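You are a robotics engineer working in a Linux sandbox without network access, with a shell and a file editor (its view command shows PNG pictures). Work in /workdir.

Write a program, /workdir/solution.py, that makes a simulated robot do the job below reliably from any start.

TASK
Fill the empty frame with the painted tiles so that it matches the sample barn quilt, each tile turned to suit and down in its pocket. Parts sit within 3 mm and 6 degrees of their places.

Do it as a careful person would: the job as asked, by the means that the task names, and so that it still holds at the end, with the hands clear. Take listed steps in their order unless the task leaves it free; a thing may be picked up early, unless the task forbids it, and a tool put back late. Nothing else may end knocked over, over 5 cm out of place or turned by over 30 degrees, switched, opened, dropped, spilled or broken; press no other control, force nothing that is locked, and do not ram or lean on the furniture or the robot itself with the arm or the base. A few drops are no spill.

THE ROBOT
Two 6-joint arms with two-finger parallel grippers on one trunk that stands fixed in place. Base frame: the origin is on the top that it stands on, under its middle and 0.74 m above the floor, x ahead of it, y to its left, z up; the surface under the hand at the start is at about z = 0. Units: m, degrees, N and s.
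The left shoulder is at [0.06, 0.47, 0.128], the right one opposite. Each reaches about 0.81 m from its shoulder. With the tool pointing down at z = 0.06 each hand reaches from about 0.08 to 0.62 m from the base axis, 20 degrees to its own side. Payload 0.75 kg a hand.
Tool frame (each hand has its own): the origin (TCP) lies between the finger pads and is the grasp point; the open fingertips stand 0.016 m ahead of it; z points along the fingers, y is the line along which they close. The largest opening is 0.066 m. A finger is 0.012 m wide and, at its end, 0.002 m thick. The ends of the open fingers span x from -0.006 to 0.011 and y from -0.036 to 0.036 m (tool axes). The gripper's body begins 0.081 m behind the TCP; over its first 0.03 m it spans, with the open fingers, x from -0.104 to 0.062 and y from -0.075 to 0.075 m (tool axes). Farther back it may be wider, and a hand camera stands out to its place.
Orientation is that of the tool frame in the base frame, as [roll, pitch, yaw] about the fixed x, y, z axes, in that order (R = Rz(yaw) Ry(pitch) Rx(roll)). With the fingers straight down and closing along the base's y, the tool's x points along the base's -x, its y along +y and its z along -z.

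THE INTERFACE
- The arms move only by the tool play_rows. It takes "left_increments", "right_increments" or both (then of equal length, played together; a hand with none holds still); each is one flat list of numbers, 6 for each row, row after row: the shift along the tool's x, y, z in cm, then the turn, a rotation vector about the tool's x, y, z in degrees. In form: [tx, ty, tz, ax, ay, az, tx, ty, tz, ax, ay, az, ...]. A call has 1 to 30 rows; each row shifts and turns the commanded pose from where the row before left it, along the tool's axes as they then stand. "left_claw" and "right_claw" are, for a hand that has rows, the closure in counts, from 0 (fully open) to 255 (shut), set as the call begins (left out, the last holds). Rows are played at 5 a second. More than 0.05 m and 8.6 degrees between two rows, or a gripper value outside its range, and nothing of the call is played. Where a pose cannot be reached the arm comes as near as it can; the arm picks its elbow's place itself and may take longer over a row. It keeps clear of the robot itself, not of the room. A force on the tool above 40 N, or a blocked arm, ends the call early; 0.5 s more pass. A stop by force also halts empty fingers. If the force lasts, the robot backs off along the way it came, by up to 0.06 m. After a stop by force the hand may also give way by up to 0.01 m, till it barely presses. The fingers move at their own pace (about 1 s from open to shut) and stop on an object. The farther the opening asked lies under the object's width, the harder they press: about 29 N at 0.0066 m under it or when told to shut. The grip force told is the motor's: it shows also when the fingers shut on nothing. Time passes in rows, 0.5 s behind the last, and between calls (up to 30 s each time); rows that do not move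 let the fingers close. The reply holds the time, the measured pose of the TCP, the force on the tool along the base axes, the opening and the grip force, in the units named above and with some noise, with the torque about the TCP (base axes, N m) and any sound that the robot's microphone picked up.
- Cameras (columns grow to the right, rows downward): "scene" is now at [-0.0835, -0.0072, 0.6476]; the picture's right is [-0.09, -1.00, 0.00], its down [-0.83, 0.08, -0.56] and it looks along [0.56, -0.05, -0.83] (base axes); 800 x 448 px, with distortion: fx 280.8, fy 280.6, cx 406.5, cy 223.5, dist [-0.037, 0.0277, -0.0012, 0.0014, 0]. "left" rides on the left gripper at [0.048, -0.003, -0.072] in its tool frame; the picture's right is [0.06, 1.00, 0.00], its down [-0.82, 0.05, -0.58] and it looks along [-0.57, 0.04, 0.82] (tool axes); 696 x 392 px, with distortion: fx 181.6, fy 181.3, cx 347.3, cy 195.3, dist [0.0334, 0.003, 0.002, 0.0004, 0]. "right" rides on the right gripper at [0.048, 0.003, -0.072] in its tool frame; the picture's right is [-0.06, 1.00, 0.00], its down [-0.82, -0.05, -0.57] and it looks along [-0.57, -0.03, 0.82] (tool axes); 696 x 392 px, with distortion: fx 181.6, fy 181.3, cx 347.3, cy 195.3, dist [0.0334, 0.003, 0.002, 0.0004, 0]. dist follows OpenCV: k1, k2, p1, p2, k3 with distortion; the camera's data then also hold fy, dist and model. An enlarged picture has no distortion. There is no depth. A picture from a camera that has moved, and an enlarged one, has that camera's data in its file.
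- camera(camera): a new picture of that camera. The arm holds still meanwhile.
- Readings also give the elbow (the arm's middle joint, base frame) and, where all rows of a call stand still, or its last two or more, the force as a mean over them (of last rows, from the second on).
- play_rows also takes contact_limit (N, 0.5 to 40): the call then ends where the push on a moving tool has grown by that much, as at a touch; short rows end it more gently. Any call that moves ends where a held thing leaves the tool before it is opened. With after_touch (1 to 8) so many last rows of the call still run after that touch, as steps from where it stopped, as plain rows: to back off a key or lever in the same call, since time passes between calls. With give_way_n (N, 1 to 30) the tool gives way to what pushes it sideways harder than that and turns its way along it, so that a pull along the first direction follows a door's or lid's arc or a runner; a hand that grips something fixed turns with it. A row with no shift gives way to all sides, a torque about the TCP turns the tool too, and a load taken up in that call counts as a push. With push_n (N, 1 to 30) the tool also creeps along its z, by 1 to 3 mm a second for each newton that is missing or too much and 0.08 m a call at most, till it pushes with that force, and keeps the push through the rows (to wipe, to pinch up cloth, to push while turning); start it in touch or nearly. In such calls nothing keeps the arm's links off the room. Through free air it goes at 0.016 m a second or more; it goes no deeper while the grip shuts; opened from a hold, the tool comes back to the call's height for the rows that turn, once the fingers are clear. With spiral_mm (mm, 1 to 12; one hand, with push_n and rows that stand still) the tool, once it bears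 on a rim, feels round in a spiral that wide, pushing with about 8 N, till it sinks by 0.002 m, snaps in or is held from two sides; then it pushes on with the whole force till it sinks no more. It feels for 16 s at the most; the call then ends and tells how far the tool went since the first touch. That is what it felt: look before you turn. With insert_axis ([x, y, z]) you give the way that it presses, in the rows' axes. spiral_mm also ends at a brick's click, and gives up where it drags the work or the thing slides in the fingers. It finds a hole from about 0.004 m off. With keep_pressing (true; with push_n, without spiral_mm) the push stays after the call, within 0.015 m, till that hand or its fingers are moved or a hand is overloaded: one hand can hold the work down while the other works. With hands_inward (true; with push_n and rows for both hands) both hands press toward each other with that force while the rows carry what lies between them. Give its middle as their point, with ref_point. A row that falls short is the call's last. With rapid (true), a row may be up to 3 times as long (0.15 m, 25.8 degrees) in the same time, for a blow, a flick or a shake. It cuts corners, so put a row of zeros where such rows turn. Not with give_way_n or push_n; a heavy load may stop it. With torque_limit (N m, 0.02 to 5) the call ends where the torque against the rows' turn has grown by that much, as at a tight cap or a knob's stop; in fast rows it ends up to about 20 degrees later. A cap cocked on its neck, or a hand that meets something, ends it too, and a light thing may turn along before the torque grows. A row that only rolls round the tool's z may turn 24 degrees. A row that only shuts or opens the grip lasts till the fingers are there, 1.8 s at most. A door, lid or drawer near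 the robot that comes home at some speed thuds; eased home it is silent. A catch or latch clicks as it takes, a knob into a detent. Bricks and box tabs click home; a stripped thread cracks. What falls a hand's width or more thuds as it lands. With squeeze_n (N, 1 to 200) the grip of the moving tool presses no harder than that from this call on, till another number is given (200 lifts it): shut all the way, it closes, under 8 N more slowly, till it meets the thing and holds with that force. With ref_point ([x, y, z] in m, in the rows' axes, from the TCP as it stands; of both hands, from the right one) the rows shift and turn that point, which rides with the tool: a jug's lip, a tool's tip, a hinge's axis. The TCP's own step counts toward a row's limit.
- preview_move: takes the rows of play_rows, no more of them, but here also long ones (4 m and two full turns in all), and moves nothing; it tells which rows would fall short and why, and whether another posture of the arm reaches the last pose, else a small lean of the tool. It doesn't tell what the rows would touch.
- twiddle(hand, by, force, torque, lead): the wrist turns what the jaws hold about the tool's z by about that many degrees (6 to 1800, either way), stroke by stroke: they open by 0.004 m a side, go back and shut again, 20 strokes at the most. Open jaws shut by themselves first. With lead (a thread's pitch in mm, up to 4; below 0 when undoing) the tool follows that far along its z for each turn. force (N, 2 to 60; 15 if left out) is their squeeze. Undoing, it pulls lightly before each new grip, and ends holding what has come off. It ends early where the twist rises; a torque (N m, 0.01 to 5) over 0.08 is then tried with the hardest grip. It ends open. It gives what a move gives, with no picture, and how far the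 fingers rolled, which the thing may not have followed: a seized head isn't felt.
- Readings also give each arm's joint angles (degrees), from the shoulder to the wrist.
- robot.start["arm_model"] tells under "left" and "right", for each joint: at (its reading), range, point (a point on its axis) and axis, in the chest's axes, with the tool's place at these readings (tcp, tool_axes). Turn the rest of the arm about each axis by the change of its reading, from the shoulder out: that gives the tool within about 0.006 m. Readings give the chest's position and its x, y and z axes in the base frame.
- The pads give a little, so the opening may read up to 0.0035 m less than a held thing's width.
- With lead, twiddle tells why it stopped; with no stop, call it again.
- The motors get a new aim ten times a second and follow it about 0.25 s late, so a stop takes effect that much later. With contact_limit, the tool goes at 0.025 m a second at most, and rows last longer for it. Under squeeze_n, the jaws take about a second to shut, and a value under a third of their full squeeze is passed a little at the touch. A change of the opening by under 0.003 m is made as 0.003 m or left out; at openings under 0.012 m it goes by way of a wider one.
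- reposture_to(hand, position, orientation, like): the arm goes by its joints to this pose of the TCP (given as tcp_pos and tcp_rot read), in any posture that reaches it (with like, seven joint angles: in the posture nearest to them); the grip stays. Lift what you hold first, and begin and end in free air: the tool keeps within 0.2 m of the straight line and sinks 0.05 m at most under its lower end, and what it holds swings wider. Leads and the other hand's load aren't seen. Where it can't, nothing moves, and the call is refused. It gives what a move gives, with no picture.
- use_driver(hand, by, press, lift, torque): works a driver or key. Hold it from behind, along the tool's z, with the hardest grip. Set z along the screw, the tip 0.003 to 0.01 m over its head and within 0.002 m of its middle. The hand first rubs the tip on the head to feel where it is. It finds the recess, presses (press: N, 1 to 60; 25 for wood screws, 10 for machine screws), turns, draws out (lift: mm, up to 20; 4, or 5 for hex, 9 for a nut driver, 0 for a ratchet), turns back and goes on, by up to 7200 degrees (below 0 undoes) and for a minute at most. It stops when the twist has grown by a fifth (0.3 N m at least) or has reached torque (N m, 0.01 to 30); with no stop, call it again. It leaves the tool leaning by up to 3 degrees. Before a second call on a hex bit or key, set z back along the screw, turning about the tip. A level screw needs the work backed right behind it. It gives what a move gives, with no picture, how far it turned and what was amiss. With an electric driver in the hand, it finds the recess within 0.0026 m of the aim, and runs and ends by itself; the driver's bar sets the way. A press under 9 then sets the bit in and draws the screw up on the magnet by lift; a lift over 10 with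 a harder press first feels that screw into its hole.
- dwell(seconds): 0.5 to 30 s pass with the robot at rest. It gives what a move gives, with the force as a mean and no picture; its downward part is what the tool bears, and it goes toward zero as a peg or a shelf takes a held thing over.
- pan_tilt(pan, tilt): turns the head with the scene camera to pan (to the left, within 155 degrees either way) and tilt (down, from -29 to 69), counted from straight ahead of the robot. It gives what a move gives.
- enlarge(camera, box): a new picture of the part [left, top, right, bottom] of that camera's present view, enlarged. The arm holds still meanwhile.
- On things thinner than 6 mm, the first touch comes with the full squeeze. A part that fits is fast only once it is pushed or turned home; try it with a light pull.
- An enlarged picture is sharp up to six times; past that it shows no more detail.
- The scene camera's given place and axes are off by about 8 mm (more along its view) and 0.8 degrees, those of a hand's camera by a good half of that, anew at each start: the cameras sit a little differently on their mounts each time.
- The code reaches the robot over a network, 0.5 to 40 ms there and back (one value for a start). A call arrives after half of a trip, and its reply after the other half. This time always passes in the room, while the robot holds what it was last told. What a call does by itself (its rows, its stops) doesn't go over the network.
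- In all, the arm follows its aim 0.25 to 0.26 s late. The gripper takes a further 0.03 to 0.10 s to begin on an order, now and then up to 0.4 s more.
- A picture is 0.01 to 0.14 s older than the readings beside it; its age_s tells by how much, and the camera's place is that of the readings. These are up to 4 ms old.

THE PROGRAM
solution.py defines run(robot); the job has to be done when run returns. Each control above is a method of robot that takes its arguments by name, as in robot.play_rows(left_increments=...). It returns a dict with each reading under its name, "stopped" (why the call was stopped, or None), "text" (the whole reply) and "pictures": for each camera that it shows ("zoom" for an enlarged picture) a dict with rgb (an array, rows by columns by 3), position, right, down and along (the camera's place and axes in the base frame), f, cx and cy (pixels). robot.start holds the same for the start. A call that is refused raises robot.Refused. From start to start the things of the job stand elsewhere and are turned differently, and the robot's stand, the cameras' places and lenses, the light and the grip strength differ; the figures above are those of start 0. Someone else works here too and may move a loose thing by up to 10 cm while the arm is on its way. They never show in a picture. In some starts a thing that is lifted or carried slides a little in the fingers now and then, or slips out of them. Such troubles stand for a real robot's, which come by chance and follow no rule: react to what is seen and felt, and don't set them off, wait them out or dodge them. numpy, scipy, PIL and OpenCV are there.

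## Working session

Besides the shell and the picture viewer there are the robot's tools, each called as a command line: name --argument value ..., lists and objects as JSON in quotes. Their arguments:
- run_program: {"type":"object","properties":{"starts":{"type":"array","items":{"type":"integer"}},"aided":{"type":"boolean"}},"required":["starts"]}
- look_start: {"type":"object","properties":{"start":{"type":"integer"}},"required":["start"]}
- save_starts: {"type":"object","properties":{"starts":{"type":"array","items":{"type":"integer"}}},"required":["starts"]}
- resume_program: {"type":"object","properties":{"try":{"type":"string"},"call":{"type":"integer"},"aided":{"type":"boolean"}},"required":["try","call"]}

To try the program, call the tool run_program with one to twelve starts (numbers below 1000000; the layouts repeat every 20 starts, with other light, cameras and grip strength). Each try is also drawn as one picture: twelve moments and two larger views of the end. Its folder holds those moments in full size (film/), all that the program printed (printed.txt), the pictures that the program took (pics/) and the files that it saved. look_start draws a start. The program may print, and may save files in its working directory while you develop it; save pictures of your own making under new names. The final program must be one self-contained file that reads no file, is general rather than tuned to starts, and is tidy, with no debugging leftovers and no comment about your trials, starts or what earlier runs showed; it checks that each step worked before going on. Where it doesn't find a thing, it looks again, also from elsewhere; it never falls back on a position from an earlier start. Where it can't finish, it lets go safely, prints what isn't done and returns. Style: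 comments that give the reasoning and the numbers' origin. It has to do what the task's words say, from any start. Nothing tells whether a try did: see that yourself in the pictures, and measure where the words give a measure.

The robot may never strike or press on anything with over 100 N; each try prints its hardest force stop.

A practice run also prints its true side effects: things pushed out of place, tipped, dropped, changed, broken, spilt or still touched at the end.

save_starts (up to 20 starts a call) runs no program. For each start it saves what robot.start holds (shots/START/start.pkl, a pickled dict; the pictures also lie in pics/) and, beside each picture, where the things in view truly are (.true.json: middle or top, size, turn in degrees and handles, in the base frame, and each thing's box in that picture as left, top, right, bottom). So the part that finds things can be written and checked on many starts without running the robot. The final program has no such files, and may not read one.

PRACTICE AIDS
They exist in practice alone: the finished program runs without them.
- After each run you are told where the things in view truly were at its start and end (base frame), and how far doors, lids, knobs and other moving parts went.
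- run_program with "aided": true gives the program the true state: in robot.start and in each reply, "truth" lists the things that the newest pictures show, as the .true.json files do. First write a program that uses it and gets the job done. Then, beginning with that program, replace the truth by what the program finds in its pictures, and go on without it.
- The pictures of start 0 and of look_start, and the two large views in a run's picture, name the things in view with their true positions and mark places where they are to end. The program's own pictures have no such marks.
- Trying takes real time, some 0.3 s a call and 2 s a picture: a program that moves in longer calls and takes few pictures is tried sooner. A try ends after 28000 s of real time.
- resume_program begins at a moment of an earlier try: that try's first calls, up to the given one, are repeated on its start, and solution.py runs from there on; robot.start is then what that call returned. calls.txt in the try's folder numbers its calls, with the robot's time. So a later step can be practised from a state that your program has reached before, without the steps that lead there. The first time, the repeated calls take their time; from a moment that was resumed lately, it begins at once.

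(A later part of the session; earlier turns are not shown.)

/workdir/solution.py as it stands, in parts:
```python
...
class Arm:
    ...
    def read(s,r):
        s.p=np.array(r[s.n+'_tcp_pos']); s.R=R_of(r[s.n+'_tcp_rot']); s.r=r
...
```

```bash
cd /workdir; ls runs/003_start0 runs/003_start0/pics; cut -c1-900 runs/003_start0/printed.txt | head -70; head -20 runs/003_start0/calls.txt | cut -c1-250
```

```text
runs/003_start0:
calls.txt
film
film.png
log.pkl
pics
printed.txt
solution.py

runs/003_start0/pics:
000_left.json
000_left.png
000_right.json
000_right.png
000_scene.json
000_scene.png
003_scene.json
003_scene.png
004_zoom.json
004_zoom.png
005_zoom.json
005_zoom.png
007_right.json
007_right.png
009_right.json
009_right.png
011_right.json
011_right.png
013_zoom.json
013_zoom.png
015_right.json
015_right.png
016_zoom.json
016_zoom.png
018_right.json
018_right.png
022_right.json
022_right.png
024_right.json
024_right.png
027_right.json
027_right.png
029_right.json
029_right.png
032_right.json
032_right.png
034_right.json
034_right.png
037_right.json
037_right.png
039_right.json
039_right.png
041_right.json
041_right.png
044_right.json
044_right.png
dict_keys(['stopped', 'text', 'time_s', 'left_tcp_pos', 'left_tcp_rot', 'left_contact_force', 'left_torque', 'left_finger_gap', 'left_finger_force', 'left_joint angles', 'left_elbow', 'right_tcp_pos', 'right_tcp_rot', 'right_contact_force', 'right_torque', 'right_finger_gap', 'right_finger_force', 'right_joint angles', 'right_elbow', 'chest position', 'chest axes', 'head pan, tilt', 'truth', 'pictures', 'arm_model'])
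['Refused', 'start']
[{'name': 'pink and yellow tile', 'centre': [0.281, 0.244, 0.018], 'size': [0.04, 0.04, 0.018], 'yaw': -145.0, 'tilt': 0, 'foot_top_z': [0.009, 0.027]}, {'name': 'pink and yellow tile', 'centre': [0.524, 0.286, 0.015], 'size': [0.04, 0.04, 0.018], 'yaw': 60.0, 'tilt': 14, 'foot_top_z': [0.0, 0.031]}, {'name': 'pink and yellow tile', 'centre': [0.493, -0.071, 0.018], 'size': [0.04, 0.04, 0.018], 'yaw': 133.0, 'tilt': 0, 'foot_top_z': [0.009, 0.027]}, {'name': 'pink and yellow tile', 'centre': [0.22, 0.109, 0.018], 'size': [0.04, 0.04, 0.018], 'yaw': 107.0, 'tilt': 0, 'foot_top_z': [0.009, 0.027]}, {'name': 'teal and cream tile', 'centre': [0.367, 0.231, 0.018], 'size': [0.04, 0.04, 0.018], 'yaw': -87.0, 'tilt': 0, 'foot_top_z': [0.009, 0.027]}, {'name': 'teal and cream tile', 'centre': [0.412, 0.072, 0.018], 'size': [0.04, 0.04, 0.018], 'yaw': -69.0, 'tilt': 0, 'foot_top_z': [0.009, 0.027
left t 2.0 cmd [0.25 0.33 0.25] err mm [ 1.  -1.2 -0.4] rot [-0.1  0.2  0.1] None F [4.3, -3.4, 2.5] J [36.3, -22.8, 0.0, 108.6, 0.2, 94.3, 36.3] []
time_s: 2.0
left_tcp_pos: [0.251, 0.3288, 0.2496]
left_tcp_rot: [-179.9, -0.2, -179.9]
left_contact_force: [4.3, -3.4, 2.5]
left_torque: [0.06, 0.17, 0.0]
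left_finger_gap: 0.0661
left_finger_force: 0.1
left_joint angles: [36.3, -22.8, 0.0, 108.6, 0.2, 94.3, 36.3]
left_elbow: [0.0109, 0.5058, 0.428]
right_tcp_pos: [0.3289, -0.1264, 0.2196]
right_tcp_rot: [-179.2, -0.5, -179.8]
right_contact_force: [-0.2, 0.5, -0.4]
right_torque: [0.04, -0.05, -0.01]
right_finger_gap: 0.0661
right_finger_force: 0.1
right_joint angles: [52.0, 16.1, 0.0, 70.2, 0.0, 94.7, 51.7]
right_elbow: [0.1462, -0.3599, 0.3998]
left joints allow a turn about the tool's z of: [210.0, -140.0]
chest position: [-0.0001, 0.0, 0.1281]
chest axes: [[1.0, 0.0, 0.0], [0.0, 1.0, 0.0], [0.0, 0.0, 1.0]]
head pan, tilt: [-5.4, 56.1]
dict_keys(['stopped', 'text', 'time_s', 'left_tcp_pos', 'left_tcp_rot', 'left_contact_force', 'left_torque', 'left_finger_gap', 'left_finger_force', 'left_joint angles', 'left_elbow', 'right_tcp_pos', 'right_tcp_rot', 'right_contact_force', 'right_torque', 'right_finger_gap', 'right_finger_force', 'right_joint angles', 'right_elbow', "left joints allow a turn about the tool's z of", 'chest position', 'chest axes', 'head pan, tilt', 'truth', 'pictures'])
right t 4.3 cmd [ 0.25 -0.33  0.25] err mm [-1.  -0.1  0.4] rot [ 0.3 -0.1  0. ] None F [3.4, 2.8, 3.7] J [36.3, -23.5, 0.0, 109.0, 0.2, 94.2, 36.3] []
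taken
4.06 times; it has an f, cx and cy of its own
right t 7.2 cmd [ 0.3  -0.07  0.16] err mm [-0.1 -3.3  1.5] rot [ 0.3 -0.2  0. ] None F [-4.3, -7.9, -2.6] J [58.8, 21.1, 0.0, 73.7, 0.0, 84.9, 58.8] []
right t 8.3 cmd [ 0.3  -0.07  0.1 ] err mm [ 1.7 -0.8  7.2] rot [ 0.7 -0.5 -0.1] None F [0.3, 1.3, 2.3] J [58.8, 23.2, 0.0, 81.0, 0.0, 75.0, 58.8] []
right t 9.3 cmd [ 0.3  -0.07  0.07] err mm [ 1.7 -0.9  6.3] rot [ 0.7 -0.5 -0.1] None F [1.0, 0.3, 3.4] J [58.8, 24.9, 0.0, 84.4, 0.0, 69.9, 58.8] []
right t 11.4 cmd [ 0.3  -0.07  0.07] err mm [ 1.4 -1.1  5.4] rot [ 0.7 -0.3 -0.1] None F [-0.1, -2.0, 1.2] J [58.8, 25.0, 0.0, 84.4, 0.1, 69.9, 58.8] []
right t 13.6 cmd [ 0.3  -0.07  0.07] err mm [ 1.7 -1.3  4.9] rot [ 0.6 -0.5 -0.2] None F [0.4, -0.8, 2.2] J [58.8, 25.0, 0.0, 84.5, -0.1, 69.8, 59.0] []
right t 15.4 cmd [ 0.3  -0.07  0.12] err mm [ 0.1 -3.1 -9.8] rot [-1.3  0.7 -0.3] None F [0.3, 0.4, -4.9] J [58.9, 24.1, 0.0, 78.9, -0.1, 78.5, 59.1] []
right t 17.3 cmd [ 0.3  -0.07  0.12] err mm [ 0.7 -2.1 -7.6] rot [-1.1  0.6 -0.4] None F [0.0, -1.6, -3.6] J [58.9, 24.1, 0.0, 78.6, -0.1, 78.7, 14.3] []
right t 19.3 cmd [ 0.3  -0.07  0.12] err mm [ 0.3 -1.8 -7. ] rot [-1.   0.6 -0.4] None F [1.2, 1.1, -2.6] J [58.9, 24.0, 0.0, 78.5, -0.1, 78.7, -30.7] []
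right t 21.3 cmd [ 0.3  -0.07  0.12] err mm [ 0.8 -0.5 -6.5] rot [-0.7  0.4 -0.2] None F [4.6, 4.6, 0.0] J [58.9, 24.0, 0.0, 78.5, -0.1, 78.3, -75.9] []
right t 23.3 cmd [ 0.3  -0.07  0.12] err mm [ 1.2 -0.5 -6.2] rot [-0.8  0.1 -0.4] None F [3.2, 5.4, -0.4] J [59.0, 23.9, 0.0, 78.5, -0.4, 78.2, -120.6] []
right t 26.4 cmd [ 0.3  -0.07  0.12] err mm [ 0.2 -0.9 -5.9] rot [-0.8  0.3 -0. ] None F [2.7, 4.7, -0.2] J [59.0, 23.9, 0.0, 78.5, -0.1, 78.5, -31.0] []
right t 29.6 cmd [ 0.3  -0.07  0.12] err mm [ 0.7 -0.8 -5.4] rot [-0.7  0.1 -0.1] None F [2.4, 4.1, -0.5] J [59.0, 23.8, 0.0, 78.5, -0.2, 78.4, 59.1] []
right t 31.6 cmd [ 0.3  -0.07  0.12] err mm [ 0.2  0.1 -4.9] rot [-0.5  0.2  0.3] None F [1.0, 0.7, -1.8] J [59.0, 23.8, 0.0, 78.5, 0.0, 78.3, 103.7] []
right t 33.6 cmd [ 0.3  -0.07  0.12] err mm [ 0.8 -0.3 -5. ] rot [-0.6  0.1  0.2] None F [0.3, 1.4, -1.6] J [59.0, 23.7, 0.0, 78.5, -0.2, 78.2, 148.8] []
right t 35.0 cmd [ 0.3  -0.07  0.12] err mm [ 0.3 -0.1 -4.8] rot [-0.4  0.4 19.2] None F [3.0, 4.5, -0.7] J [59.0, 23.7, 0.0, 78.5, 0.1, 78.3, 174.7] []
right t 39.2 cmd [ 0.3  -0.07  0.12] err mm [ 0.9  0.  -3.8] rot [-0.2  0.4 18.4] None F [3.0, 3.7, -0.3] J [58.9, 23.6, 0.0, 78.5, 0.2, 78.2, 40.5] []
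1 2.0 s play_rows
2 4.3 s play_rows
3 4.3 s camera
4 4.4 s enlarge
5 4.4 s enlarge
6 7.2 s play_rows
7 7.2 s camera
8 8.3 s play_rows
9 8.4 s camera
10 9.3 s play_rows
11 9.4 s camera
12 9.4 s enlarge
13 11.4 s play_rows
14 11.4 s camera
15 11.4 s enlarge
16 13.6 s play_rows
17 13.6 s camera
18 15.4 s play_rows
19 17.3 s play_rows
20 17.3 s camera
```

View /workdir/runs/003_start0/film.png

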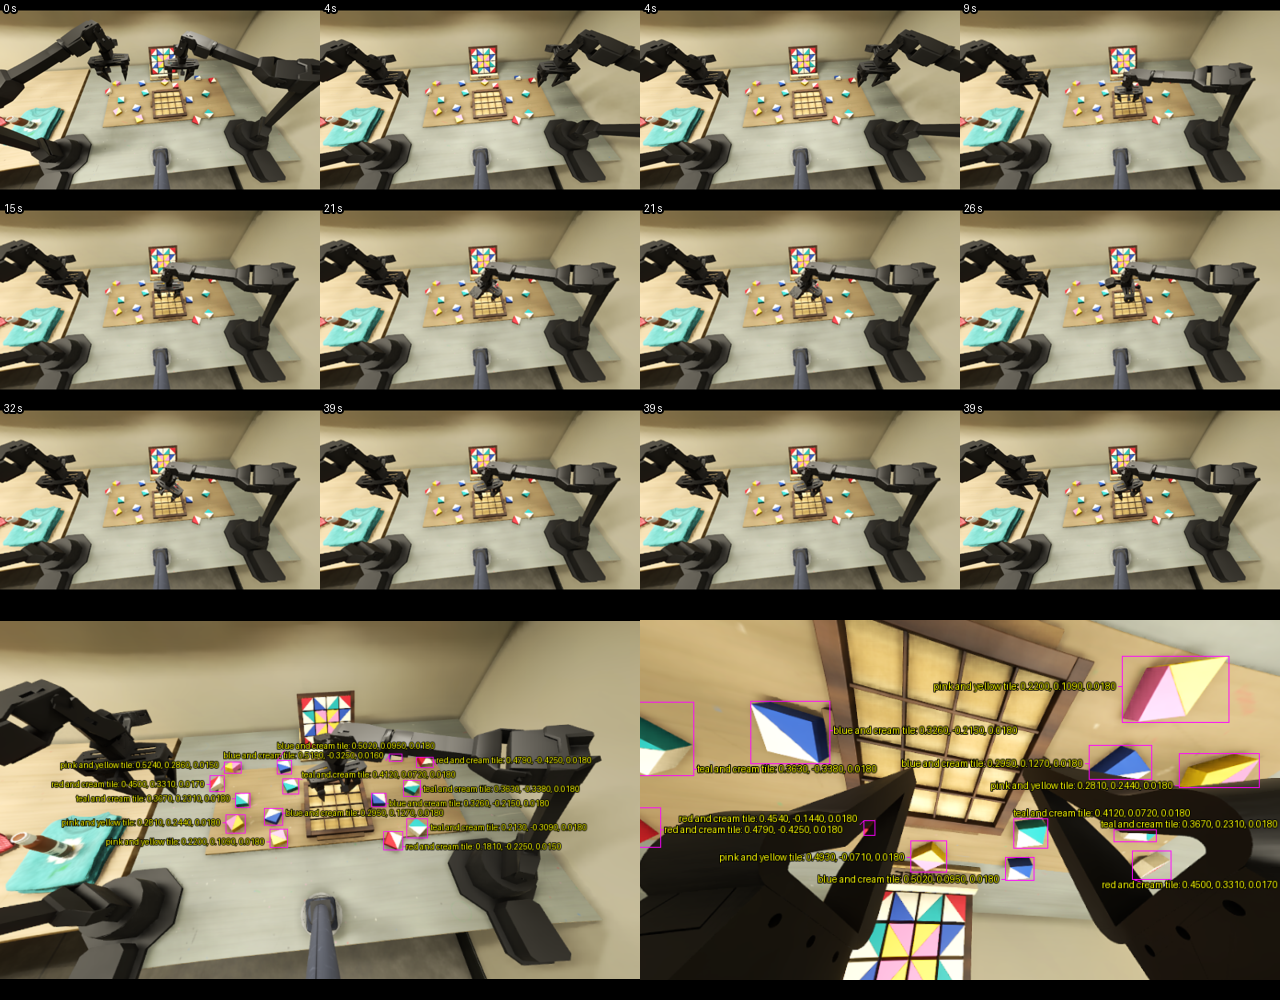

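View /workdir/runs/003_start0/pics/004_zoom.png

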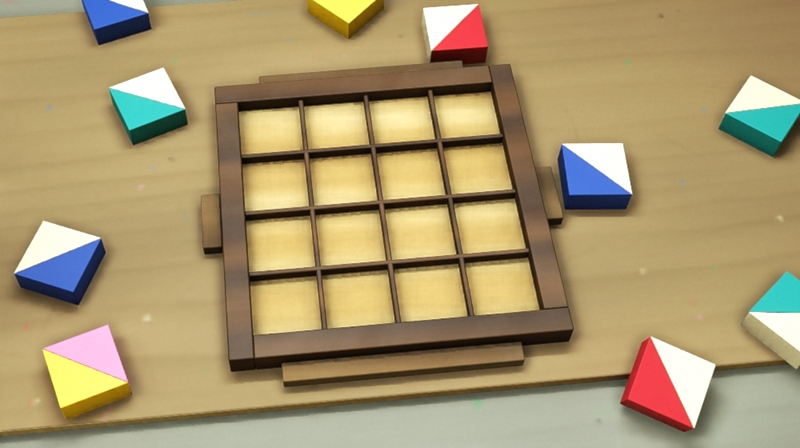

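View /workdir/runs/003_start0/pics/005_zoom.png

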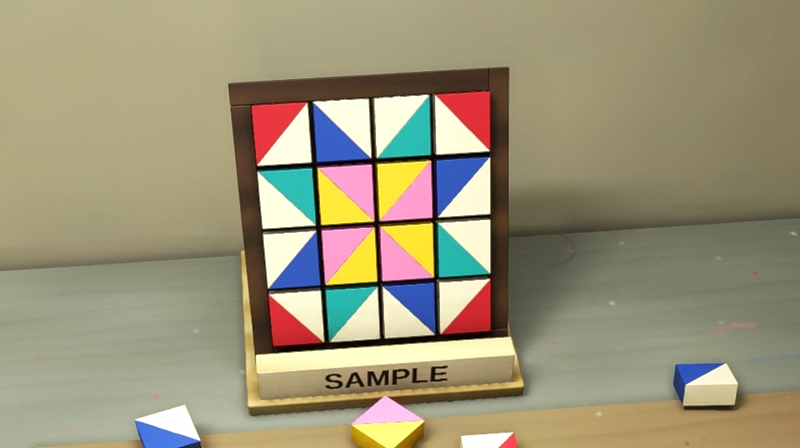

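```bash
cd /workdir; python3 -c "
import cv2,numpy as np
p='runs/003_start0/pics/'
a=[cv2.imread(p+n+'.png') for n in ['007_right','011_right','015_right','018_right']]
cv2.imwrite('tmp/a.png',np.vstack([np.hstack(a[:2]),np.hstack(a[2:])]))
for n in ['004_zoom','005_zoom','013_zoom','016_zoom']: print(cv2.imread(p+n+'.png').shape, open(p+n+'.json').read())
print(open(p+'011_right.json').read())
"
```

```text
(448, 800, 3) {"position": [-0.0835, -0.0072, 0.6476], "right": [-0.0941, -0.9956, 0.0], "down": [-0.8262, 0.0781, -0.558], "along": [0.5555, -0.0525, -0.8299], "f": 1139.0, "cx": 324.6, "cy": 176.6, "age_s": 0.036}
(448, 800, 3) {"position": [-0.0835, -0.0072, 0.6476], "right": [-0.0941, -0.9956, 0.0], "down": [-0.8262, 0.0781, -0.558], "along": [0.5555, -0.0525, -0.8299], "f": 1081.4, "cx": 367.7, "cy": 596.2, "age_s": 0.043}
(390, 696, 3) {"position": [0.2543, -0.0692, 0.1476], "right": [0.0621, 0.998, 0.0148], "down": [0.812, -0.0591, 0.5806], "along": [0.5803, -0.0241, -0.814], "f": 420.4, "cx": 353.2, "cy": 309.1, "age_s": 0.025}
(390, 696, 3) {"position": [0.2539, -0.0695, 0.1467], "right": [0.0629, 0.9979, 0.0127], "down": [0.8134, -0.0587, 0.5787], "along": [0.5782, -0.026, -0.8154], "f": 420.4, "cx": 353.2, "cy": 309.1, "age_s": 0.056}
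{"position": [0.2543, -0.0692, 0.1477], "right": [0.0621, 0.998, 0.0148], "down": [0.812, -0.0591, 0.5806], "along": [0.5804, -0.0241, -0.814], "f": 181.6, "cx": 347.3, "cy": 195.3, "fy": 181.3, "dist": [0.0334, 0.003, 0.002, 0.0004, 0], "model": "radial", "age_s": 0.052}
```

View /workdir/tmp/a.png

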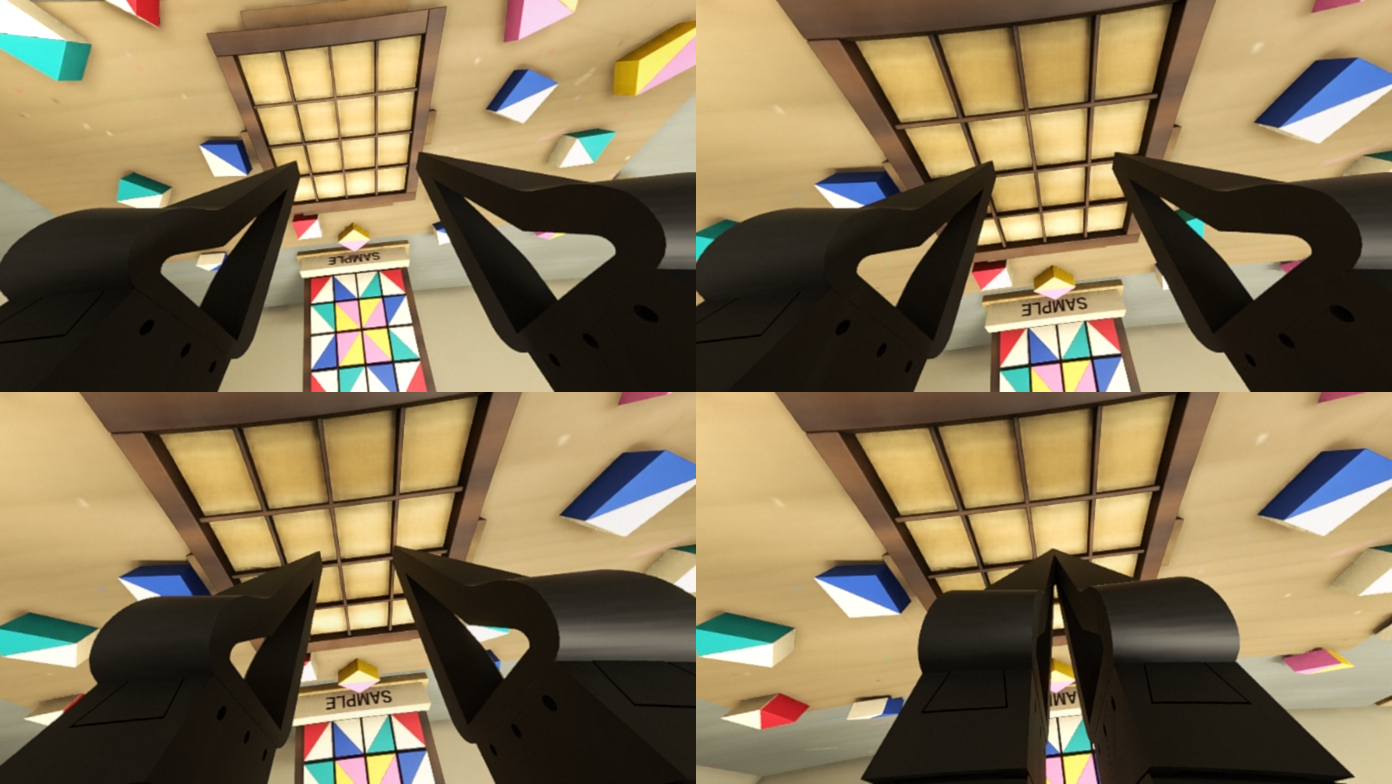

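View /workdir/runs/003_start0/pics/016_zoom.png

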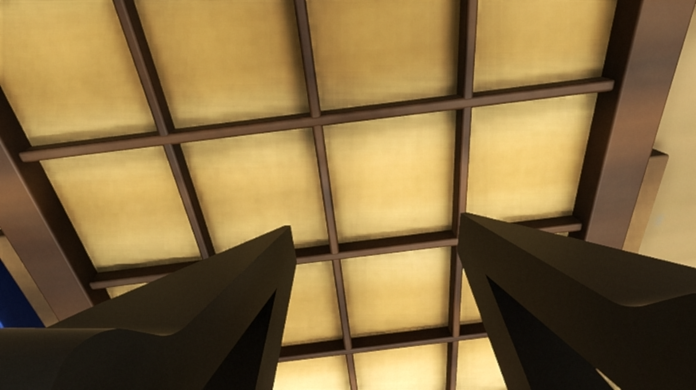

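```bash
cd /workdir; cat > tmp/geo0.py <<'E'
import pickle,numpy as np,json
L=pickle.load(open('runs/003_start0/log.pkl','rb'))
def back(p,uv,z):
    uv=np.array(uv,float)
    d=(uv[:,0:1]-p['cx'])/p['f']*p['right']+(uv[:,1:2]-p['cy'])/p['f']*p['down']+p['along']
    return p['position']+d*((z-p['position'][2])/d[:,2:3])
p=L[1]['pictures']['zoom']
print(back(p,[(216,87),(511,64),(573,327),(230,358)],0.025).round(4))
X=back(p,[(308,152),(376,146),(443,140),(313,208),(385,202),(455,196),(319,269),(394,262),(467,255)],0.02);print(X.round(4))
print(np.linalg.norm(X[0]-X[2])/2,np.linalg.norm(X[0]-X[6])/2)
X=back(p,[(560,143),(622,141),(632,194),(566,196)],0.027);print(X.mean(0),np.linalg.norm(X-np.roll(X,1,0),axis=1))
for s in range(20):
    t=json.load(open(f'shots/{s}/pics/000_scene.true.json'))['things']
    C=np.array([x['centre'] for x in t])
    d=np.minimum(np.hypot(C[:,0]-.06,C[:,1]-.47),np.hypot(C[:,0]-.06,C[:,1]+.47))
    D=np.linalg.norm(C[:,None,:2]-C[None,:,:2],axis=2)+np.eye(16)
    print(s,'reach',np.sort(d)[-3:].round(3),d.min().round(3),'closest pair',D.min().round(3),'left kinds',[int((C[k*4:k*4+4,1]>0).sum()) for k in range(4)])
E
python3 tmp/geo0.py
```

```text
[[ 0.4151  0.0215  0.025 ]
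 [ 0.4162 -0.1865  0.025 ]
 [ 0.2099 -0.1859  0.025 ]
 [ 0.2091  0.0217  0.025 ]]
[[ 0.3575 -0.0376  0.02  ]
 [ 0.3581 -0.0839  0.02  ]
 [ 0.3588 -0.1297  0.02  ]
 [ 0.3127 -0.0371  0.02  ]
 [ 0.3129 -0.0844  0.02  ]
 [ 0.3133 -0.1307  0.02  ]
 [ 0.2671 -0.0368  0.02  ]
 [ 0.2677 -0.0845  0.02  ]
 [ 0.2684 -0.1312  0.02  ]]
0.04603735584272757 0.04520074574804375
[ 0.32185872 -0.2247089   0.027     ] [0.04230732 0.04180364 0.04239761 0.04310374]
0 reach [0.531 0.58  0.589] 0.222 closest pair 0.077 left kinds [3, 2, 2, 1]
1 reach [0.512 0.53  0.574] 0.24 closest pair 0.069 left kinds [3, 2, 2, 1]
2 reach [0.53  0.549 0.559] 0.197 closest pair 0.073 left kinds [3, 2, 2, 1]
3 reach [0.493 0.496 0.638] 0.218 closest pair 0.067 left kinds [2, 2, 2, 1]
4 reach [0.529 0.536 0.605] 0.203 closest pair 0.079 left kinds [3, 2, 2, 1]
5 reach [0.484 0.531 0.573] 0.194 closest pair 0.062 left kinds [3, 2, 3, 1]
6 reach [0.534 0.594 0.614] 0.254 closest pair 0.066 left kinds [3, 2, 2, 1]
7 reach [0.514 0.546 0.605] 0.166 closest pair 0.067 left kinds [3, 1, 2, 0]
8 reach [0.543 0.557 0.622] 0.223 closest pair 0.067 left kinds [3, 2, 2, 1]
9 reach [0.498 0.543 0.616] 0.188 closest pair 0.067 left kinds [3, 2, 2, 1]
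10 reach [0.511 0.562 0.582] 0.217 closest pair 0.08 left kinds [3, 1, 3, 1]
11 reach [0.539 0.571 0.628] 0.185 closest pair 0.069 left kinds [4, 1, 1, 1]
12 reach [0.529 0.553 0.611] 0.182 closest pair 0.073 left kinds [3, 2, 2, 1]
13 reach [0.512 0.595 0.605] 0.152 closest pair 0.072 left kinds [3, 2, 2, 1]
14 reach [0.529 0.55  0.594] 0.227 closest pair 0.07 left kinds [3, 2, 2, 1]
15 reach [0.542 0.583 0.585] 0.177 closest pair 0.066 left kinds [4, 1, 2, 1]
16 reach [0.459 0.533 0.607] 0.229 closest pair 0.073 left kinds [3, 2, 2, 1]
17 reach [0.517 0.555 0.607] 0.228 closest pair 0.072 left kinds [3, 2, 2, 1]
18 reach [0.474 0.482 0.586] 0.226 closest pair 0.081 left kinds [3, 2, 2, 1]
19 reach [0.513 0.532 0.607] 0.169 closest pair 0.069 left kinds [2, 2, 2, 1]
```

```bash
cd /workdir; cat > tmp/base.py <<'E'
import numpy as np, pickle
from scipy.spatial.transform import Rotation as Rot
LOG=[]
def R_of(rpy): return Rot.from_euler('xyz',rpy,degrees=True).as_matrix()
def rv(v): return Rot.from_rotvec(v).as_matrix()
def down(yaw,lean=0): return Rot.from_euler('z',yaw,degrees=True).as_matrix()@np.diag([-1.,1,-1])@rv([0,np.radians(lean),0])
J=[0,1,3,4,5,6]
class Kin:
    def __init__(s,start,n):
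        m=start['arm_model'][n]; c=np.array(start['chest position'])
        s.q0=np.radians(np.array(m['at'])[J]); s.P=np.array(m['point'])[J]+c; s.A=np.array(m['axis'])[J]; s.A/=np.linalg.norm(s.A,axis=1)[:,None]
        s.p0=np.array(start[n+'_tcp_pos']); s.R0=R_of(start[n+'_tcp_rot'])
    def fk(s,q,jac=False):
        R=np.eye(3);t=np.zeros(3);A=[];P=[]
        for i in range(6):
            A.append(R@s.A[i]);P.append(R@s.P[i]+t)
            Ri=rv(s.A[i]*(q[i]-s.q0[i])); t=t+R@(s.P[i]-Ri@s.P[i]); R=R@Ri
        p=R@s.p0+t; R=R@s.R0
        if not jac: return p,R
        A=np.array(A);P=np.array(P)
        return p,R,np.vstack([np.cross(A,p-P).T,A.T])
    def ik(s,p,R,q):
        q=np.array(q,float)
        for _ in range(30):
            a,b,Jm=s.fk(q,True)
            e=np.r_[p-a,Rot.from_matrix(R@b.T).as_rotvec()]
            if np.abs(e).max()<1e-7: break
            d=np.linalg.solve(Jm.T@Jm+1e-6*np.eye(6),Jm.T@e); q+=d*min(1,0.4/np.abs(d).max())
        return q
class Arm:
    def __init__(s,robot,name):
        s.robot=robot; s.n=name; s.read(robot.start); s.cp=s.p.copy(); s.cR=s.R.copy(); s.k=Kin(robot.start,name)
    def read(s,r):
        s.p=np.array(r[s.n+'_tcp_pos']); s.R=R_of(r[s.n+'_tcp_rot']); s.r=r; s.q=np.radians(np.array(r[s.n+'_joint angles'])[J])
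    def go(s,p,R,step=0.03,turn=8,claw=None,hold=1,tag='',quiet=False,**kw):
        p=np.array(p,float)
        w=Rot.from_matrix(s.cR.T@R).as_rotvec()
        n=int(max(1,np.ceil(np.linalg.norm(p-s.cp)/step),np.ceil(np.degrees(np.linalg.norm(w))/turn)))
        rows=[];Rc=s.cR.copy();d=(p-s.cp)/n
        for i in range(n):
            rows+=list(Rc.T@d*100)+list(np.degrees(w/n)); Rc=Rc@rv(w/n)
        rows+=[0.]*6*hold
        a={s.n+'_increments':[float(x) for x in rows]}
        if claw is not None: a[s.n+'_claw']=claw
        r=s.robot.play_rows(**a,**kw); s.cp=p; s.cR=R; s.read(r)
        r['cmd']=(s.n,p,R); r['tag']=tag; LOG.append(r)
        if not quiet: print(s.n,tag,'t',r['time_s'],'cmd',p.round(4),'err mm',np.round((s.p-p)*1000,1),'rot',np.round(np.degrees(Rot.from_matrix(s.R@R.T).as_rotvec()),1),r['stopped'],'F',r[s.n+'_contact_force'],'gap',r[s.n+'_finger_gap'],r[s.n+'_finger_force'])
        return r
    def pic(s,tag='',box=None):
        r=s.robot.camera(camera=s.n) if box is None else s.robot.enlarge(camera=s.n,box=box)
        r['tag']=tag; r['cam']=s.n; LOG.append(r); return r
def save(robot): pickle.dump((robot.start,LOG),open('log.pkl','wb'))
E
cat tmp/base.py > solution.py; cat >> solution.py <<'E'
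def run(robot):
    L=Arm(robot,'left');A=Arm(robot,'right')
    L.go([0.25,0.33,0.25],down(0))
    A.go([0.31,-0.08,0.08],down(0))
    print(robot.preview_move(right_increments=[0,0,0,0,0,0])['text'])
    print(robot.preview_move(right_increments=[-60,0,0,0,0,0]))
    rng=np.random.default_rng(0)
    q0=A.k.ik(A.cp,A.cR,A.q); q=q0.copy()
    for i in range(90):
        sc=[0.15,0.4,1.0][(i//5)%3]
        q=q0+np.clip(q-q0+np.radians(rng.normal(size=6)*sc),-0.035,0.035)
        A.go(*A.k.fk(q),hold=1,tag='hyst',quiet=True)
        if i%3==0: A.pic('hyst')
    for y in (0,60,120,180,90,0,-90,-45):
        A.go([0.31,-0.08,0.09],down(y),tag='yaw')
        A.pic('yaw'); A.pic('yawz',[197,20,497,190])
    for c in (0,50,80,90,100,110,150,200,255,0):
        A.go([0.31,-0.08,0.14],down(0),claw=c,hold=5,tag='claw')
        if c in (0,100,255): A.pic('claw',[270,120,440,215])
    for p in ([0.25,-0.02,0.09],[0.38,-0.02,0.09],[0.38,-0.15,0.09],[0.25,-0.15,0.09],[0.25,-0.15,0.2],[0.3,-0.3,0.12],[0.3,-0.2,0.08]):
        A.go(p,down(0),tag='pos'); A.pic('pos')
    A.go([0.3,-0.35,0.2],down(0))
    for p in ([0.25,-0.02,0.09],[0.25,0.05,0.09],[0.36,0.03,0.09],[0.3,0.15,0.12],[0.3,0.05,0.2]):
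        L.go(p,down(0),tag='pos'); L.pic('pos')
    A.go([0.30,-0.07,0.17],down(90),claw=100)
    L.go([0.3,0.12,0.2],down(-90,0))
    L.pic('finger')
    L.go([0.3,0.08,0.17],down(-90,25))
    L.pic('finger'); L.pic('finger',[230,110,470,245])
    save(robot)
E
```

```text
(no output)
```

run_program --starts '[0]'

```text
start 0: the program ran to its end; ended at 162 s after 193 calls; force stops 0; side effects: none; picture: runs/004_start0/film.png
truly, at the start (base frame, m): pink and yellow tile middle [0.281, 0.244, 0.018], turned -145.0 degrees; pink and yellow tile middle [0.524, 0.286, 0.015], turned 60.0 degrees; pink and yellow tile middle [0.493, -0.071, 0.018], turned 133.0 degrees; pink and yellow tile middle [0.22, 0.109, 0.018], turned 107.0 degrees; teal and cream tile middle [0.367, 0.231, 0.018], turned -87.0 degrees; teal and cream tile middle [0.412, 0.072, 0.018], turned -69.0 degrees; teal and cream tile middle [0.213, -0.309, 0.018], turned 128.0 degrees; teal and cream tile middle [0.363, -0.338, 0.018], turned -42.0 degrees; blue and cream tile middle [0.519, -0.325, 0.016], turned 172.0 degrees; blue and cream tile middle [0.502, 0.095, 0.018], turned -73.0 degrees; blue and cream tile middle [0.326, -0.215, 0.018], turned -95.0 degrees; blue and cream tile middle [0.295, 0.127, 0.018], turned -24.0 degrees; red and cream tile middle [0.45, 0.331, 0.017], turned -163.0 degrees; red and cream tile middle [0.479, -0.425, 0.018], turned -176.0 degrees; red and cream tile middle [0.181, -0.225, 0.015], turned -119.0 degrees; red and cream tile middle [0.454, -0.144, 0.018], turned 0.0 degrees
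truly, at the end (base frame, m): pink and yellow tile middle [0.281, 0.244, 0.018], turned -145.0 degrees; pink and yellow tile middle [0.524, 0.286, 0.015], turned 60.0 degrees; pink and yellow tile middle [0.493, -0.071, 0.018], turned 133.0 degrees; pink and yellow tile middle [0.22, 0.109, 0.018], turned 107.0 degrees; teal and cream tile middle [0.367, 0.231, 0.018], turned -87.0 degrees; teal and cream tile middle [0.412, 0.072, 0.018], turned -69.0 degrees; teal and cream tile middle [0.213, -0.309, 0.018], turned 128.0 degrees; teal and cream tile middle [0.363, -0.338, 0.018], turned -42.0 degrees; blue and cream tile middle [0.519, -0.325, 0.016], turned 172.0 degrees; blue and cream tile middle [0.502, 0.095, 0.018], turned -73.0 degrees; blue and cream tile middle [0.326, -0.215, 0.018], turned -95.0 degrees; blue and cream tile middle [0.295, 0.127, 0.018], turned -24.0 degrees; red and cream tile middle [0.45, 0.331, 0.017], turned -163.0 degrees; red and cream tile middle [0.479, -0.425, 0.018], turned -176.0 degrees; red and cream tile middle [0.181, -0.225, 0.015], turned -119.0 degrees; red and cream tile middle [0.454, -0.144, 0.018], turned 0.0 degrees
ight claw t 123.7 cmd [ 0.31 -0.08  0.14] err mm [ 0.5  0.4 -5.4] rot [-0.8  0.2 -0.2] None F [-0.6, 0.1, -2.4] gap 0.027 0.1
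right claw t 125.7 cmd [ 0.31 -0.08  0.14] err mm [ 0.7  0.8 -5.2] rot [-0.6  0.1 -0.2] None F [3.7, 5.5, 0.1] gap 0.0139 0.1
right claw t 127.6 cmd [ 0.31 -0.08  0.14] err mm [-0.1  0.3 -5. ] rot [-0.7  0.3 -0.2] None F [-0.7, -0.2, -1.9] gap 0.0 22.6
right claw t 130.2 cmd [ 0.31 -0.08  0.14] err mm [ 0.   0.7 -4.3] rot [-0.6  0.3 -0.2] None F [0.1, 0.7, -1.9] gap 0.0661 0.1
right pos t 131.8 cmd [ 0.25 -0.02  0.09] err mm [-2.8 -2.9  0.8] rot [-0.1 -0.1  0.1] None F [-3.0, -7.3, -0.5] gap 0.0661 0.1
right pos t 133.6 cmd [ 0.38 -0.02  0.09] err mm [ 0.9 -0.7  3.2] rot [ 0.1 -0.2 -0.3] None F [-7.8, -11.7, -2.2] gap 0.0661 0.1
right pos t 135.3 cmd [ 0.38 -0.15  0.09] err mm [ 0.9  2.5 -6.7] rot [-0.4  0.6 -0.1] None F [6.7, 6.9, -1.4] gap 0.0661 0.1
right pos t 137.1 cmd [ 0.25 -0.15  0.09] err mm [ 0.5  1.5 -3.2] rot [-0.2  0.2  0. ] None F [4.2, 7.1, -0.9] gap 0.0661 0.1
right pos t 138.7 cmd [ 0.25 -0.15  0.2 ] err mm [-0.9  0.6 -7.6] rot [-0.7  0.5  0.1] None F [0.0, 0.6, -3.6] gap 0.0661 0.0
right pos t 140.7 cmd [ 0.3  -0.3   0.12] err mm [ 0.1  3.8 -2. ] rot [ 0.2  0.3 -0.1] None F [5.8, 3.5, 0.9] gap 0.0661 0.1
right pos t 142.3 cmd [ 0.3  -0.2   0.08] err mm [-1.  -0.9  1.5] rot [ 0.2  0.2 -0. ] None F [-3.5, -4.9, -1.1] gap 0.0661 0.0
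right  t 144.4 cmd [ 0.3  -0.35  0.2 ] err mm [-2.   2.2 -5.9] rot [ 0.2  0.8 -0.1] None F [0.3, 0.8, -4.5] gap 0.0661 0.1
left pos t 147.8 cmd [ 0.25 -0.02  0.09] err mm [ 1.   0.7 -1.7] rot [ 0.2 -0.1 -0.1] None F [-4.5, 11.1, -2.0] gap 0.0661 0.1
left pos t 149.2 cmd [0.25 0.05 0.09] err mm [-0.6  0.3 -7.8] rot [1.1 0.3 0.2] None F [3.6, -9.6, 0.1] gap 0.0661 0.0
left pos t 150.8 cmd [0.36 0.03 0.09] err mm [-0.2  2.9  0. ] rot [ 0.3 -0.1  0.3] None F [-6.3, 10.6, -1.8] gap 0.0661 0.0
left pos t 152.6 cmd [0.3  0.15 0.12] err mm [ 0.5 -1.9 -5.7] rot [ 0.8  0.4 -0. ] None F [5.7, -7.1, 1.1] gap 0.0661 0.0
left pos t 154.3 cmd [0.3  0.05 0.2 ] err mm [-1.2  2.1  0.8] rot [ 0.2 -0.1  0. ] None F [-5.1, 7.9, -4.2] gap 0.0661 0.1
right  t 157.5 cmd [ 0.3  -0.07  0.17] err mm [ 46.9 -39.4   5.5] rot [ -0.1  -1.  -13.7] None F [-0.2, -31.9, 0.2] gap 0.04 0.1
left  t 160.7 cmd [0.3  0.12 0.2 ] err mm [ 8.   2.2 -5.7] rot [0.8 0.1 4.4] None F [10.7, -10.8, 2.9] gap 0.0661 0.0
left  t 161.8 cmd [0.3  0.08 0.17] err mm [15.9 27.1 13.5] rot [-9.5 -1.4  3.7] None F [-0.6, 11.0, -2.4] gap 0.0661 0.1
```

```bash
cd /workdir; ls runs; cut -c1-600 runs/004_start0/printed.txt | head -48; ls runs/004_start0/pics | tail -12; ls -la runs/004_start0
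```

```text
002_start1
003_start0
004_start0
left  t 2.0 cmd [0.25 0.33 0.25] err mm [ 1.  -1.2 -0.4] rot [-0.1  0.2  0.1] None F [4.3, -3.4, 2.5] gap 0.0661 0.1
right  t 3.7 cmd [ 0.31 -0.08  0.08] err mm [1.9 3.  7.8] rot [ 0.3 -0.3  0. ] None F [0.2, 0.3, 3.0] gap 0.0661 0.1
every row is in reach
{'stopped': None, 'text': 'right hand would fall short: row 1 (row 1: the arm is stretched; short by 0.414 m and 0.0 degrees; no clear posture reaches the last pose from here)', 'right hand would fall short': 'row 1 (row 1: the arm is stretched; short by 0.414 m and 0.0 degrees; no clear posture reaches the last pose from here)', 'pictures': {}}
right yaw t 90.8 cmd [ 0.31 -0.08  0.09] err mm [  0.1  -0.7 -10.4] rot [-1.2  1.   0.2] None F [0.7, 2.0, -3.4] gap 0.0661 0.0
right yaw t 93.2 cmd [ 0.31 -0.08  0.09] err mm [ 1.  -0.6 -6.6] rot [-0.8  0.6 -0.3] None F [3.9, 5.8, -1.5] gap 0.0661 0.0
right yaw t 95.6 cmd [ 0.31 -0.08  0.09] err mm [ 0.8 -0.4 -6.6] rot [-0.9  0.3 -0.4] None F [2.8, 4.2, -2.3] gap 0.0661 0.0
right yaw t 98.1 cmd [ 0.31 -0.08  0.09] err mm [ 0.2 -0.3 -6. ] rot [-0.8  0.4  0. ] None F [2.0, 4.8, -1.8] gap 0.0661 0.1
right yaw t 101.3 cmd [ 0.31 -0.08  0.09] err mm [-0.2 -0.4 -5.6] rot [-0.7  0.4  0.2] None F [4.1, 6.7, -1.1] gap 0.0661 0.0
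right yaw t 104.5 cmd [ 0.31 -0.08  0.09] err mm [-0.5 -0.2 -4.9] rot [-0.7  0.4  0.5] None F [0.9, 2.9, -1.5] gap 0.0661 0.1
right yaw t 107.8 cmd [ 0.31 -0.08  0.09] err mm [ 0.3  0.5 -4.5] rot [-0.4  0.2  0.2] None F [2.7, 4.9, -1.1] gap 0.0661 0.0
right yaw t 109.8 cmd [ 0.31 -0.08  0.09] err mm [ 0.4  0.6 -4.4] rot [-0.4  0.1 -0.3] None F [4.7, 6.5, -0.7] gap 0.0661 0.1
right claw t 112.6 cmd [ 0.31 -0.08  0.14] err mm [-0.9 -0.3 -9.1] rot [-1.3  0.9 -0.3] None F [0.3, 0.2, -3.9] gap 0.0661 0.0
right claw t 114.6 cmd [ 0.31 -0.08  0.14] err mm [ 0.2  0.6 -7.8] rot [-0.8  0.4 -0.2] None F [3.3, 5.4, -0.7] gap 0.0531 0.0
right claw t 116.5 cmd [ 0.31 -0.08  0.14] err mm [ 0.3  0.7 -7.3] rot [-0.8  0.4 -0.2] None F [2.4, 4.1, -2.2] gap 0.0449 0.1
right claw t 118.3 cmd [ 0.31 -0.08  0.14] err mm [ 0.3  0.6 -6.9] rot [-0.7  0.4 -0.2] None F [2.6, 4.9, -0.8] gap 0.042 0.1
right claw t 120.0 cmd [ 0.31 -0.08  0.14] err mm [ 0.3  0.6 -6.6] rot [-0.7  0.3 -0.2] None F [3.0, 4.9, -0.2] gap 0.0389 0.1
right claw t 121.8 cmd [ 0.31 -0.08  0.14] err mm [ 0.4  0.8 -5.9] rot [-0.6  0.3 -0.2] None F [3.1, 5.3, -0.5] gap 0.0389 0.0
right claw t 123.7 cmd [ 0.31 -0.08  0.14] err mm [ 0.5  0.4 -5.4] rot [-0.8  0.2 -0.2] None F [-0.6, 0.1, -2.4] gap 0.027 0.1
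right claw t 125.7 cmd [ 0.31 -0.08  0.14] err mm [ 0.7  0.8 -5.2] rot [-0.6  0.1 -0.2] None F [3.7, 5.5, 0.1] gap 0.0139 0.1
right claw t 127.6 cmd [ 0.31 -0.08  0.14] err mm [-0.1  0.3 -5. ] rot [-0.7  0.3 -0.2] None F [-0.7, -0.2, -1.9] gap 0.0 22.6
right claw t 130.2 cmd [ 0.31 -0.08  0.14] err mm [ 0.   0.7 -4.3] rot [-0.6  0.3 -0.2] None F [0.1, 0.7, -1.9] gap 0.0661 0.1
right pos t 131.8 cmd [ 0.25 -0.02  0.09] err mm [-2.8 -2.9  0.8] rot [-0.1 -0.1  0.1] None F [-3.0, -7.3, -0.5] gap 0.0661 0.1
right pos t 133.6 cmd [ 0.38 -0.02  0.09] err mm [ 0.9 -0.7  3.2] rot [ 0.1 -0.2 -0.3] None F [-7.8, -11.7, -2.2] gap 0.0661 0.1
right pos t 135.3 cmd [ 0.38 -0.15  0.09] err mm [ 0.9  2.5 -6.7] rot [-0.4  0.6 -0.1] None F [6.7, 6.9, -1.4] gap 0.0661 0.1
right pos t 137.1 cmd [ 0.25 -0.15  0.09] err mm [ 0.5  1.5 -3.2] rot [-0.2  0.2  0. ] None F [4.2, 7.1, -0.9] gap 0.0661 0.1
right pos t 138.7 cmd [ 0.25 -0.15  0.2 ] err mm [-0.9  0.6 -7.6] rot [-0.7  0.5  0.1] None F [0.0, 0.6, -3.6] gap 0.0661 0.0
right pos t 140.7 cmd [ 0.3  -0.3   0.12] err mm [ 0.1  3.8 -2. ] rot [ 0.2  0.3 -0.1] None F [5.8, 3.5, 0.9] gap 0.0661 0.1
right pos t 142.3 cmd [ 0.3  -0.2   0.08] err mm [-1.  -0.9  1.5] rot [ 0.2  0.2 -0. ] None F [-3.5, -4.9, -1.1] gap 0.0661 0.0
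right  t 144.4 cmd [ 0.3  -0.35  0.2 ] err mm [-2.   2.2 -5.9] rot [ 0.2  0.8 -0.1] None F [0.3, 0.8, -4.5] gap 0.0661 0.1
left pos t 147.8 cmd [ 0.25 -0.02  0.09] err mm [ 1.   0.7 -1.7] rot [ 0.2 -0.1 -0.1] None F [-4.5, 11.1, -2.0] gap 0.0661 0.1
left pos t 149.2 cmd [0.25 0.05 0.09] err mm [-0.6  0.3 -7.8] rot [1.1 0.3 0.2] None F [3.6, -9.6, 0.1] gap 0.0661 0.0
left pos t 150.8 cmd [0.36 0.03 0.09] err mm [-0.2  2.9  0. ] rot [ 0.3 -0.1  0.3] None F [-6.3, 10.6, -1.8] gap 0.0661 0.0
left pos t 152.6 cmd [0.3  0.15 0.12] err mm [ 0.5 -1.9 -5.7] rot [ 0.8  0.4 -0. ] None F [5.7, -7.1, 1.1] gap 0.0661 0.0
left pos t 154.3 cmd [0.3  0.05 0.2 ] err mm [-1.2  2.1  0.8] rot [ 0.2 -0.1  0. ] None F [-5.1, 7.9, -4.2] gap 0.0661 0.1
right  t 157.5 cmd [ 0.3  -0.07  0.17] err mm [ 46.9 -39.4   5.5] rot [ -0.1  -1.  -13.7] None F [-0.2, -31.9, 0.2] gap 0.04 0.1
left  t 160.7 cmd [0.3  0.12 0.2 ] err mm [ 8.   2.2 -5.7] rot [0.8 0.1 4.4] None F [10.7, -10.8, 2.9] gap 0.0661 0.0
left  t 161.8 cmd [0.3  0.08 0.17] err mm [15.9 27.1 13.5] rot [-9.5 -1.4  3.7] None F [-0.6, 11.0, -2.4] gap 0.0661 0.1
206_left.json
206_left.png
209_left.json
209_left.png
211_left.json
211_left.png
215_left.json
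215_left.png
217_left.json
217_left.png
218_zoom.json
218_zoom.png
total 56208
drwxr-xr-x 4 agent agent     4096 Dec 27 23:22 .
drwxr-xr-x 5 agent agent     4096 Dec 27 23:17 ..
-rw-r--r-- 1 agent agent     3814 Jan  1  1970 calls.txt
drwxr-xr-x 2 agent agent     4096 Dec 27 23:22 film
-rw-r--r-- 1 agent agent  1354469 Jan  1  1970 film.png
-rw-r--r-- 1 agent agent 56162769 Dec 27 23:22 log.pkl
drwxr-xr-x 2 agent agent     4096 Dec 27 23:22 pics
-rw-r--r-- 1 agent agent     4873 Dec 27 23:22 printed.txt
-rw-r--r-- 1 agent agent     4326 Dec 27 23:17 solution.py
```

View /workdir/runs/004_start0/film.png

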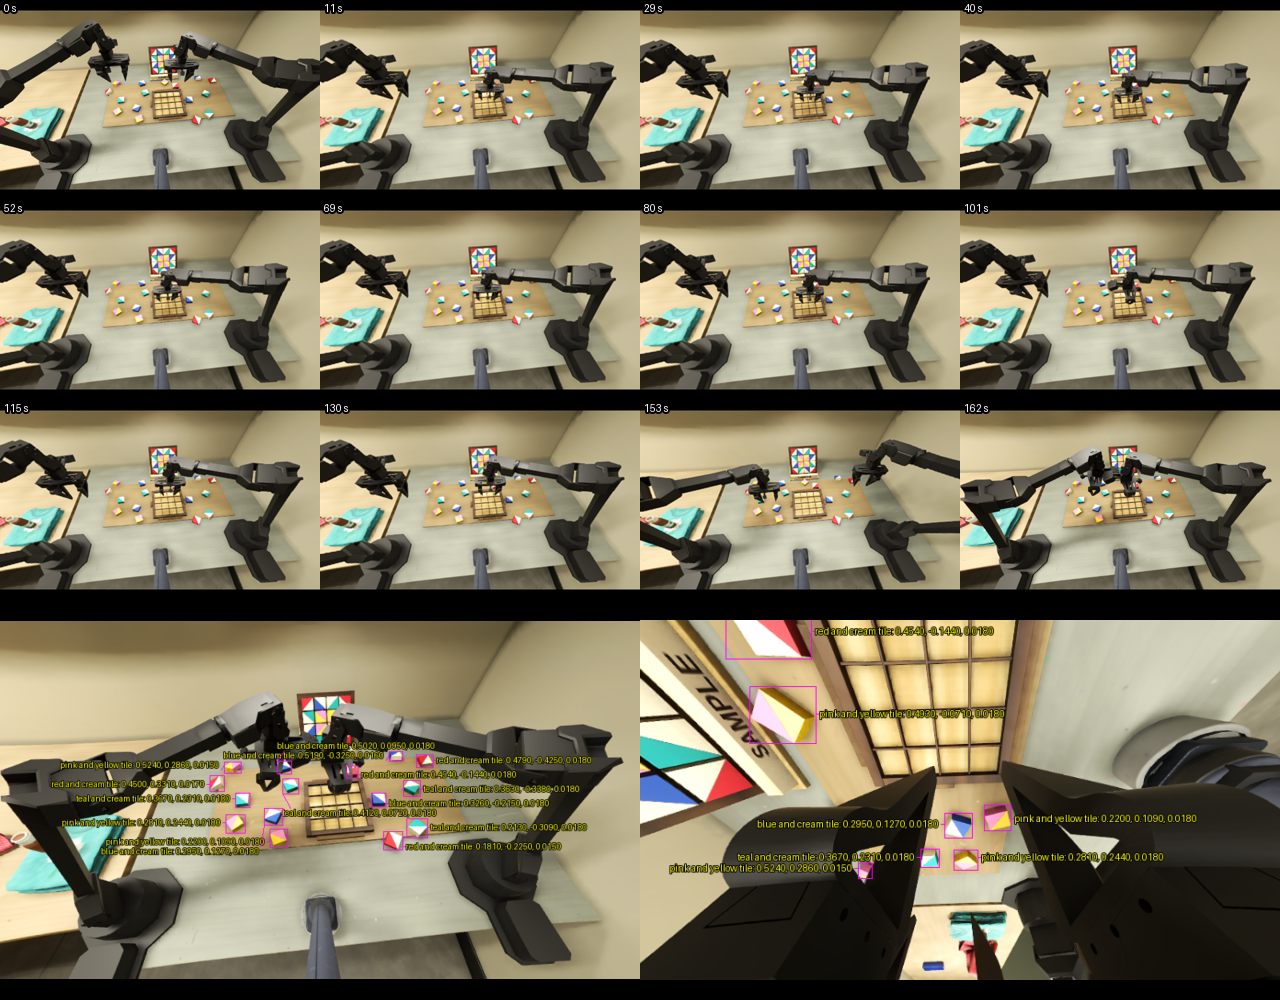

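```bash
cd /workdir; cat > tmp/hy.py <<'E'
import sys; sys.path.insert(0,'tmp')
from base import *
np.set_printoptions(precision=2,suppress=True,linewidth=170)
S,L=pickle.load(open('runs/004_start0/log.pkl','rb'))
k=Kin(S,'right')
Q=[];C=[];QR=[]
for r in L:
    if r['tag']=='hyst' and 'cmd' in r:
        q=np.radians(np.array(r['right_joint angles'])[J]); QR.append(q)
        Q.append(k.ik(np.array(r['right_tcp_pos']),R_of(r['right_tcp_rot']),q)); C.append(k.ik(*r['cmd'][1:],q))
Q=np.degrees(Q);C=np.degrees(C);QR=np.degrees(QR)
print((Q-QR).mean(0),(Q-QR).std(0))
import matplotlib; matplotlib.use('Agg'); import matplotlib.pyplot as plt
f,a=plt.subplots(2,3,figsize=(15,8))
for j in range(6):
    x=C[1:,j]-Q[:-1,j]; y=Q[1:,j]-Q[:-1,j]
    A=a.flat[j]; A.plot(x,y,'.'); A.plot([-2,2],[-2,2],'k',lw=.5); A.grid(); A.set_title(f'j{j}: move vs (cmd - q before)')
plt.tight_layout(); plt.savefig('tmp/a.png',dpi=80)
E
python3 tmp/hy.py
```

```text
[-0.01 -0.04  0.04  0.02 -0.03 -0.02] [0.03 0.03 0.04 0.04 0.05 0.05]Traceback (most recent call last):
  File "/workdir/tmp/hy.py", line 13, in <module>
    import matplotlib; matplotlib.use('Agg'); import matplotlib.pyplot as plt
    ^^^^^^^^^^^^^^^^^
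ModuleNotFoundError: No module named 'matplotlib'
```

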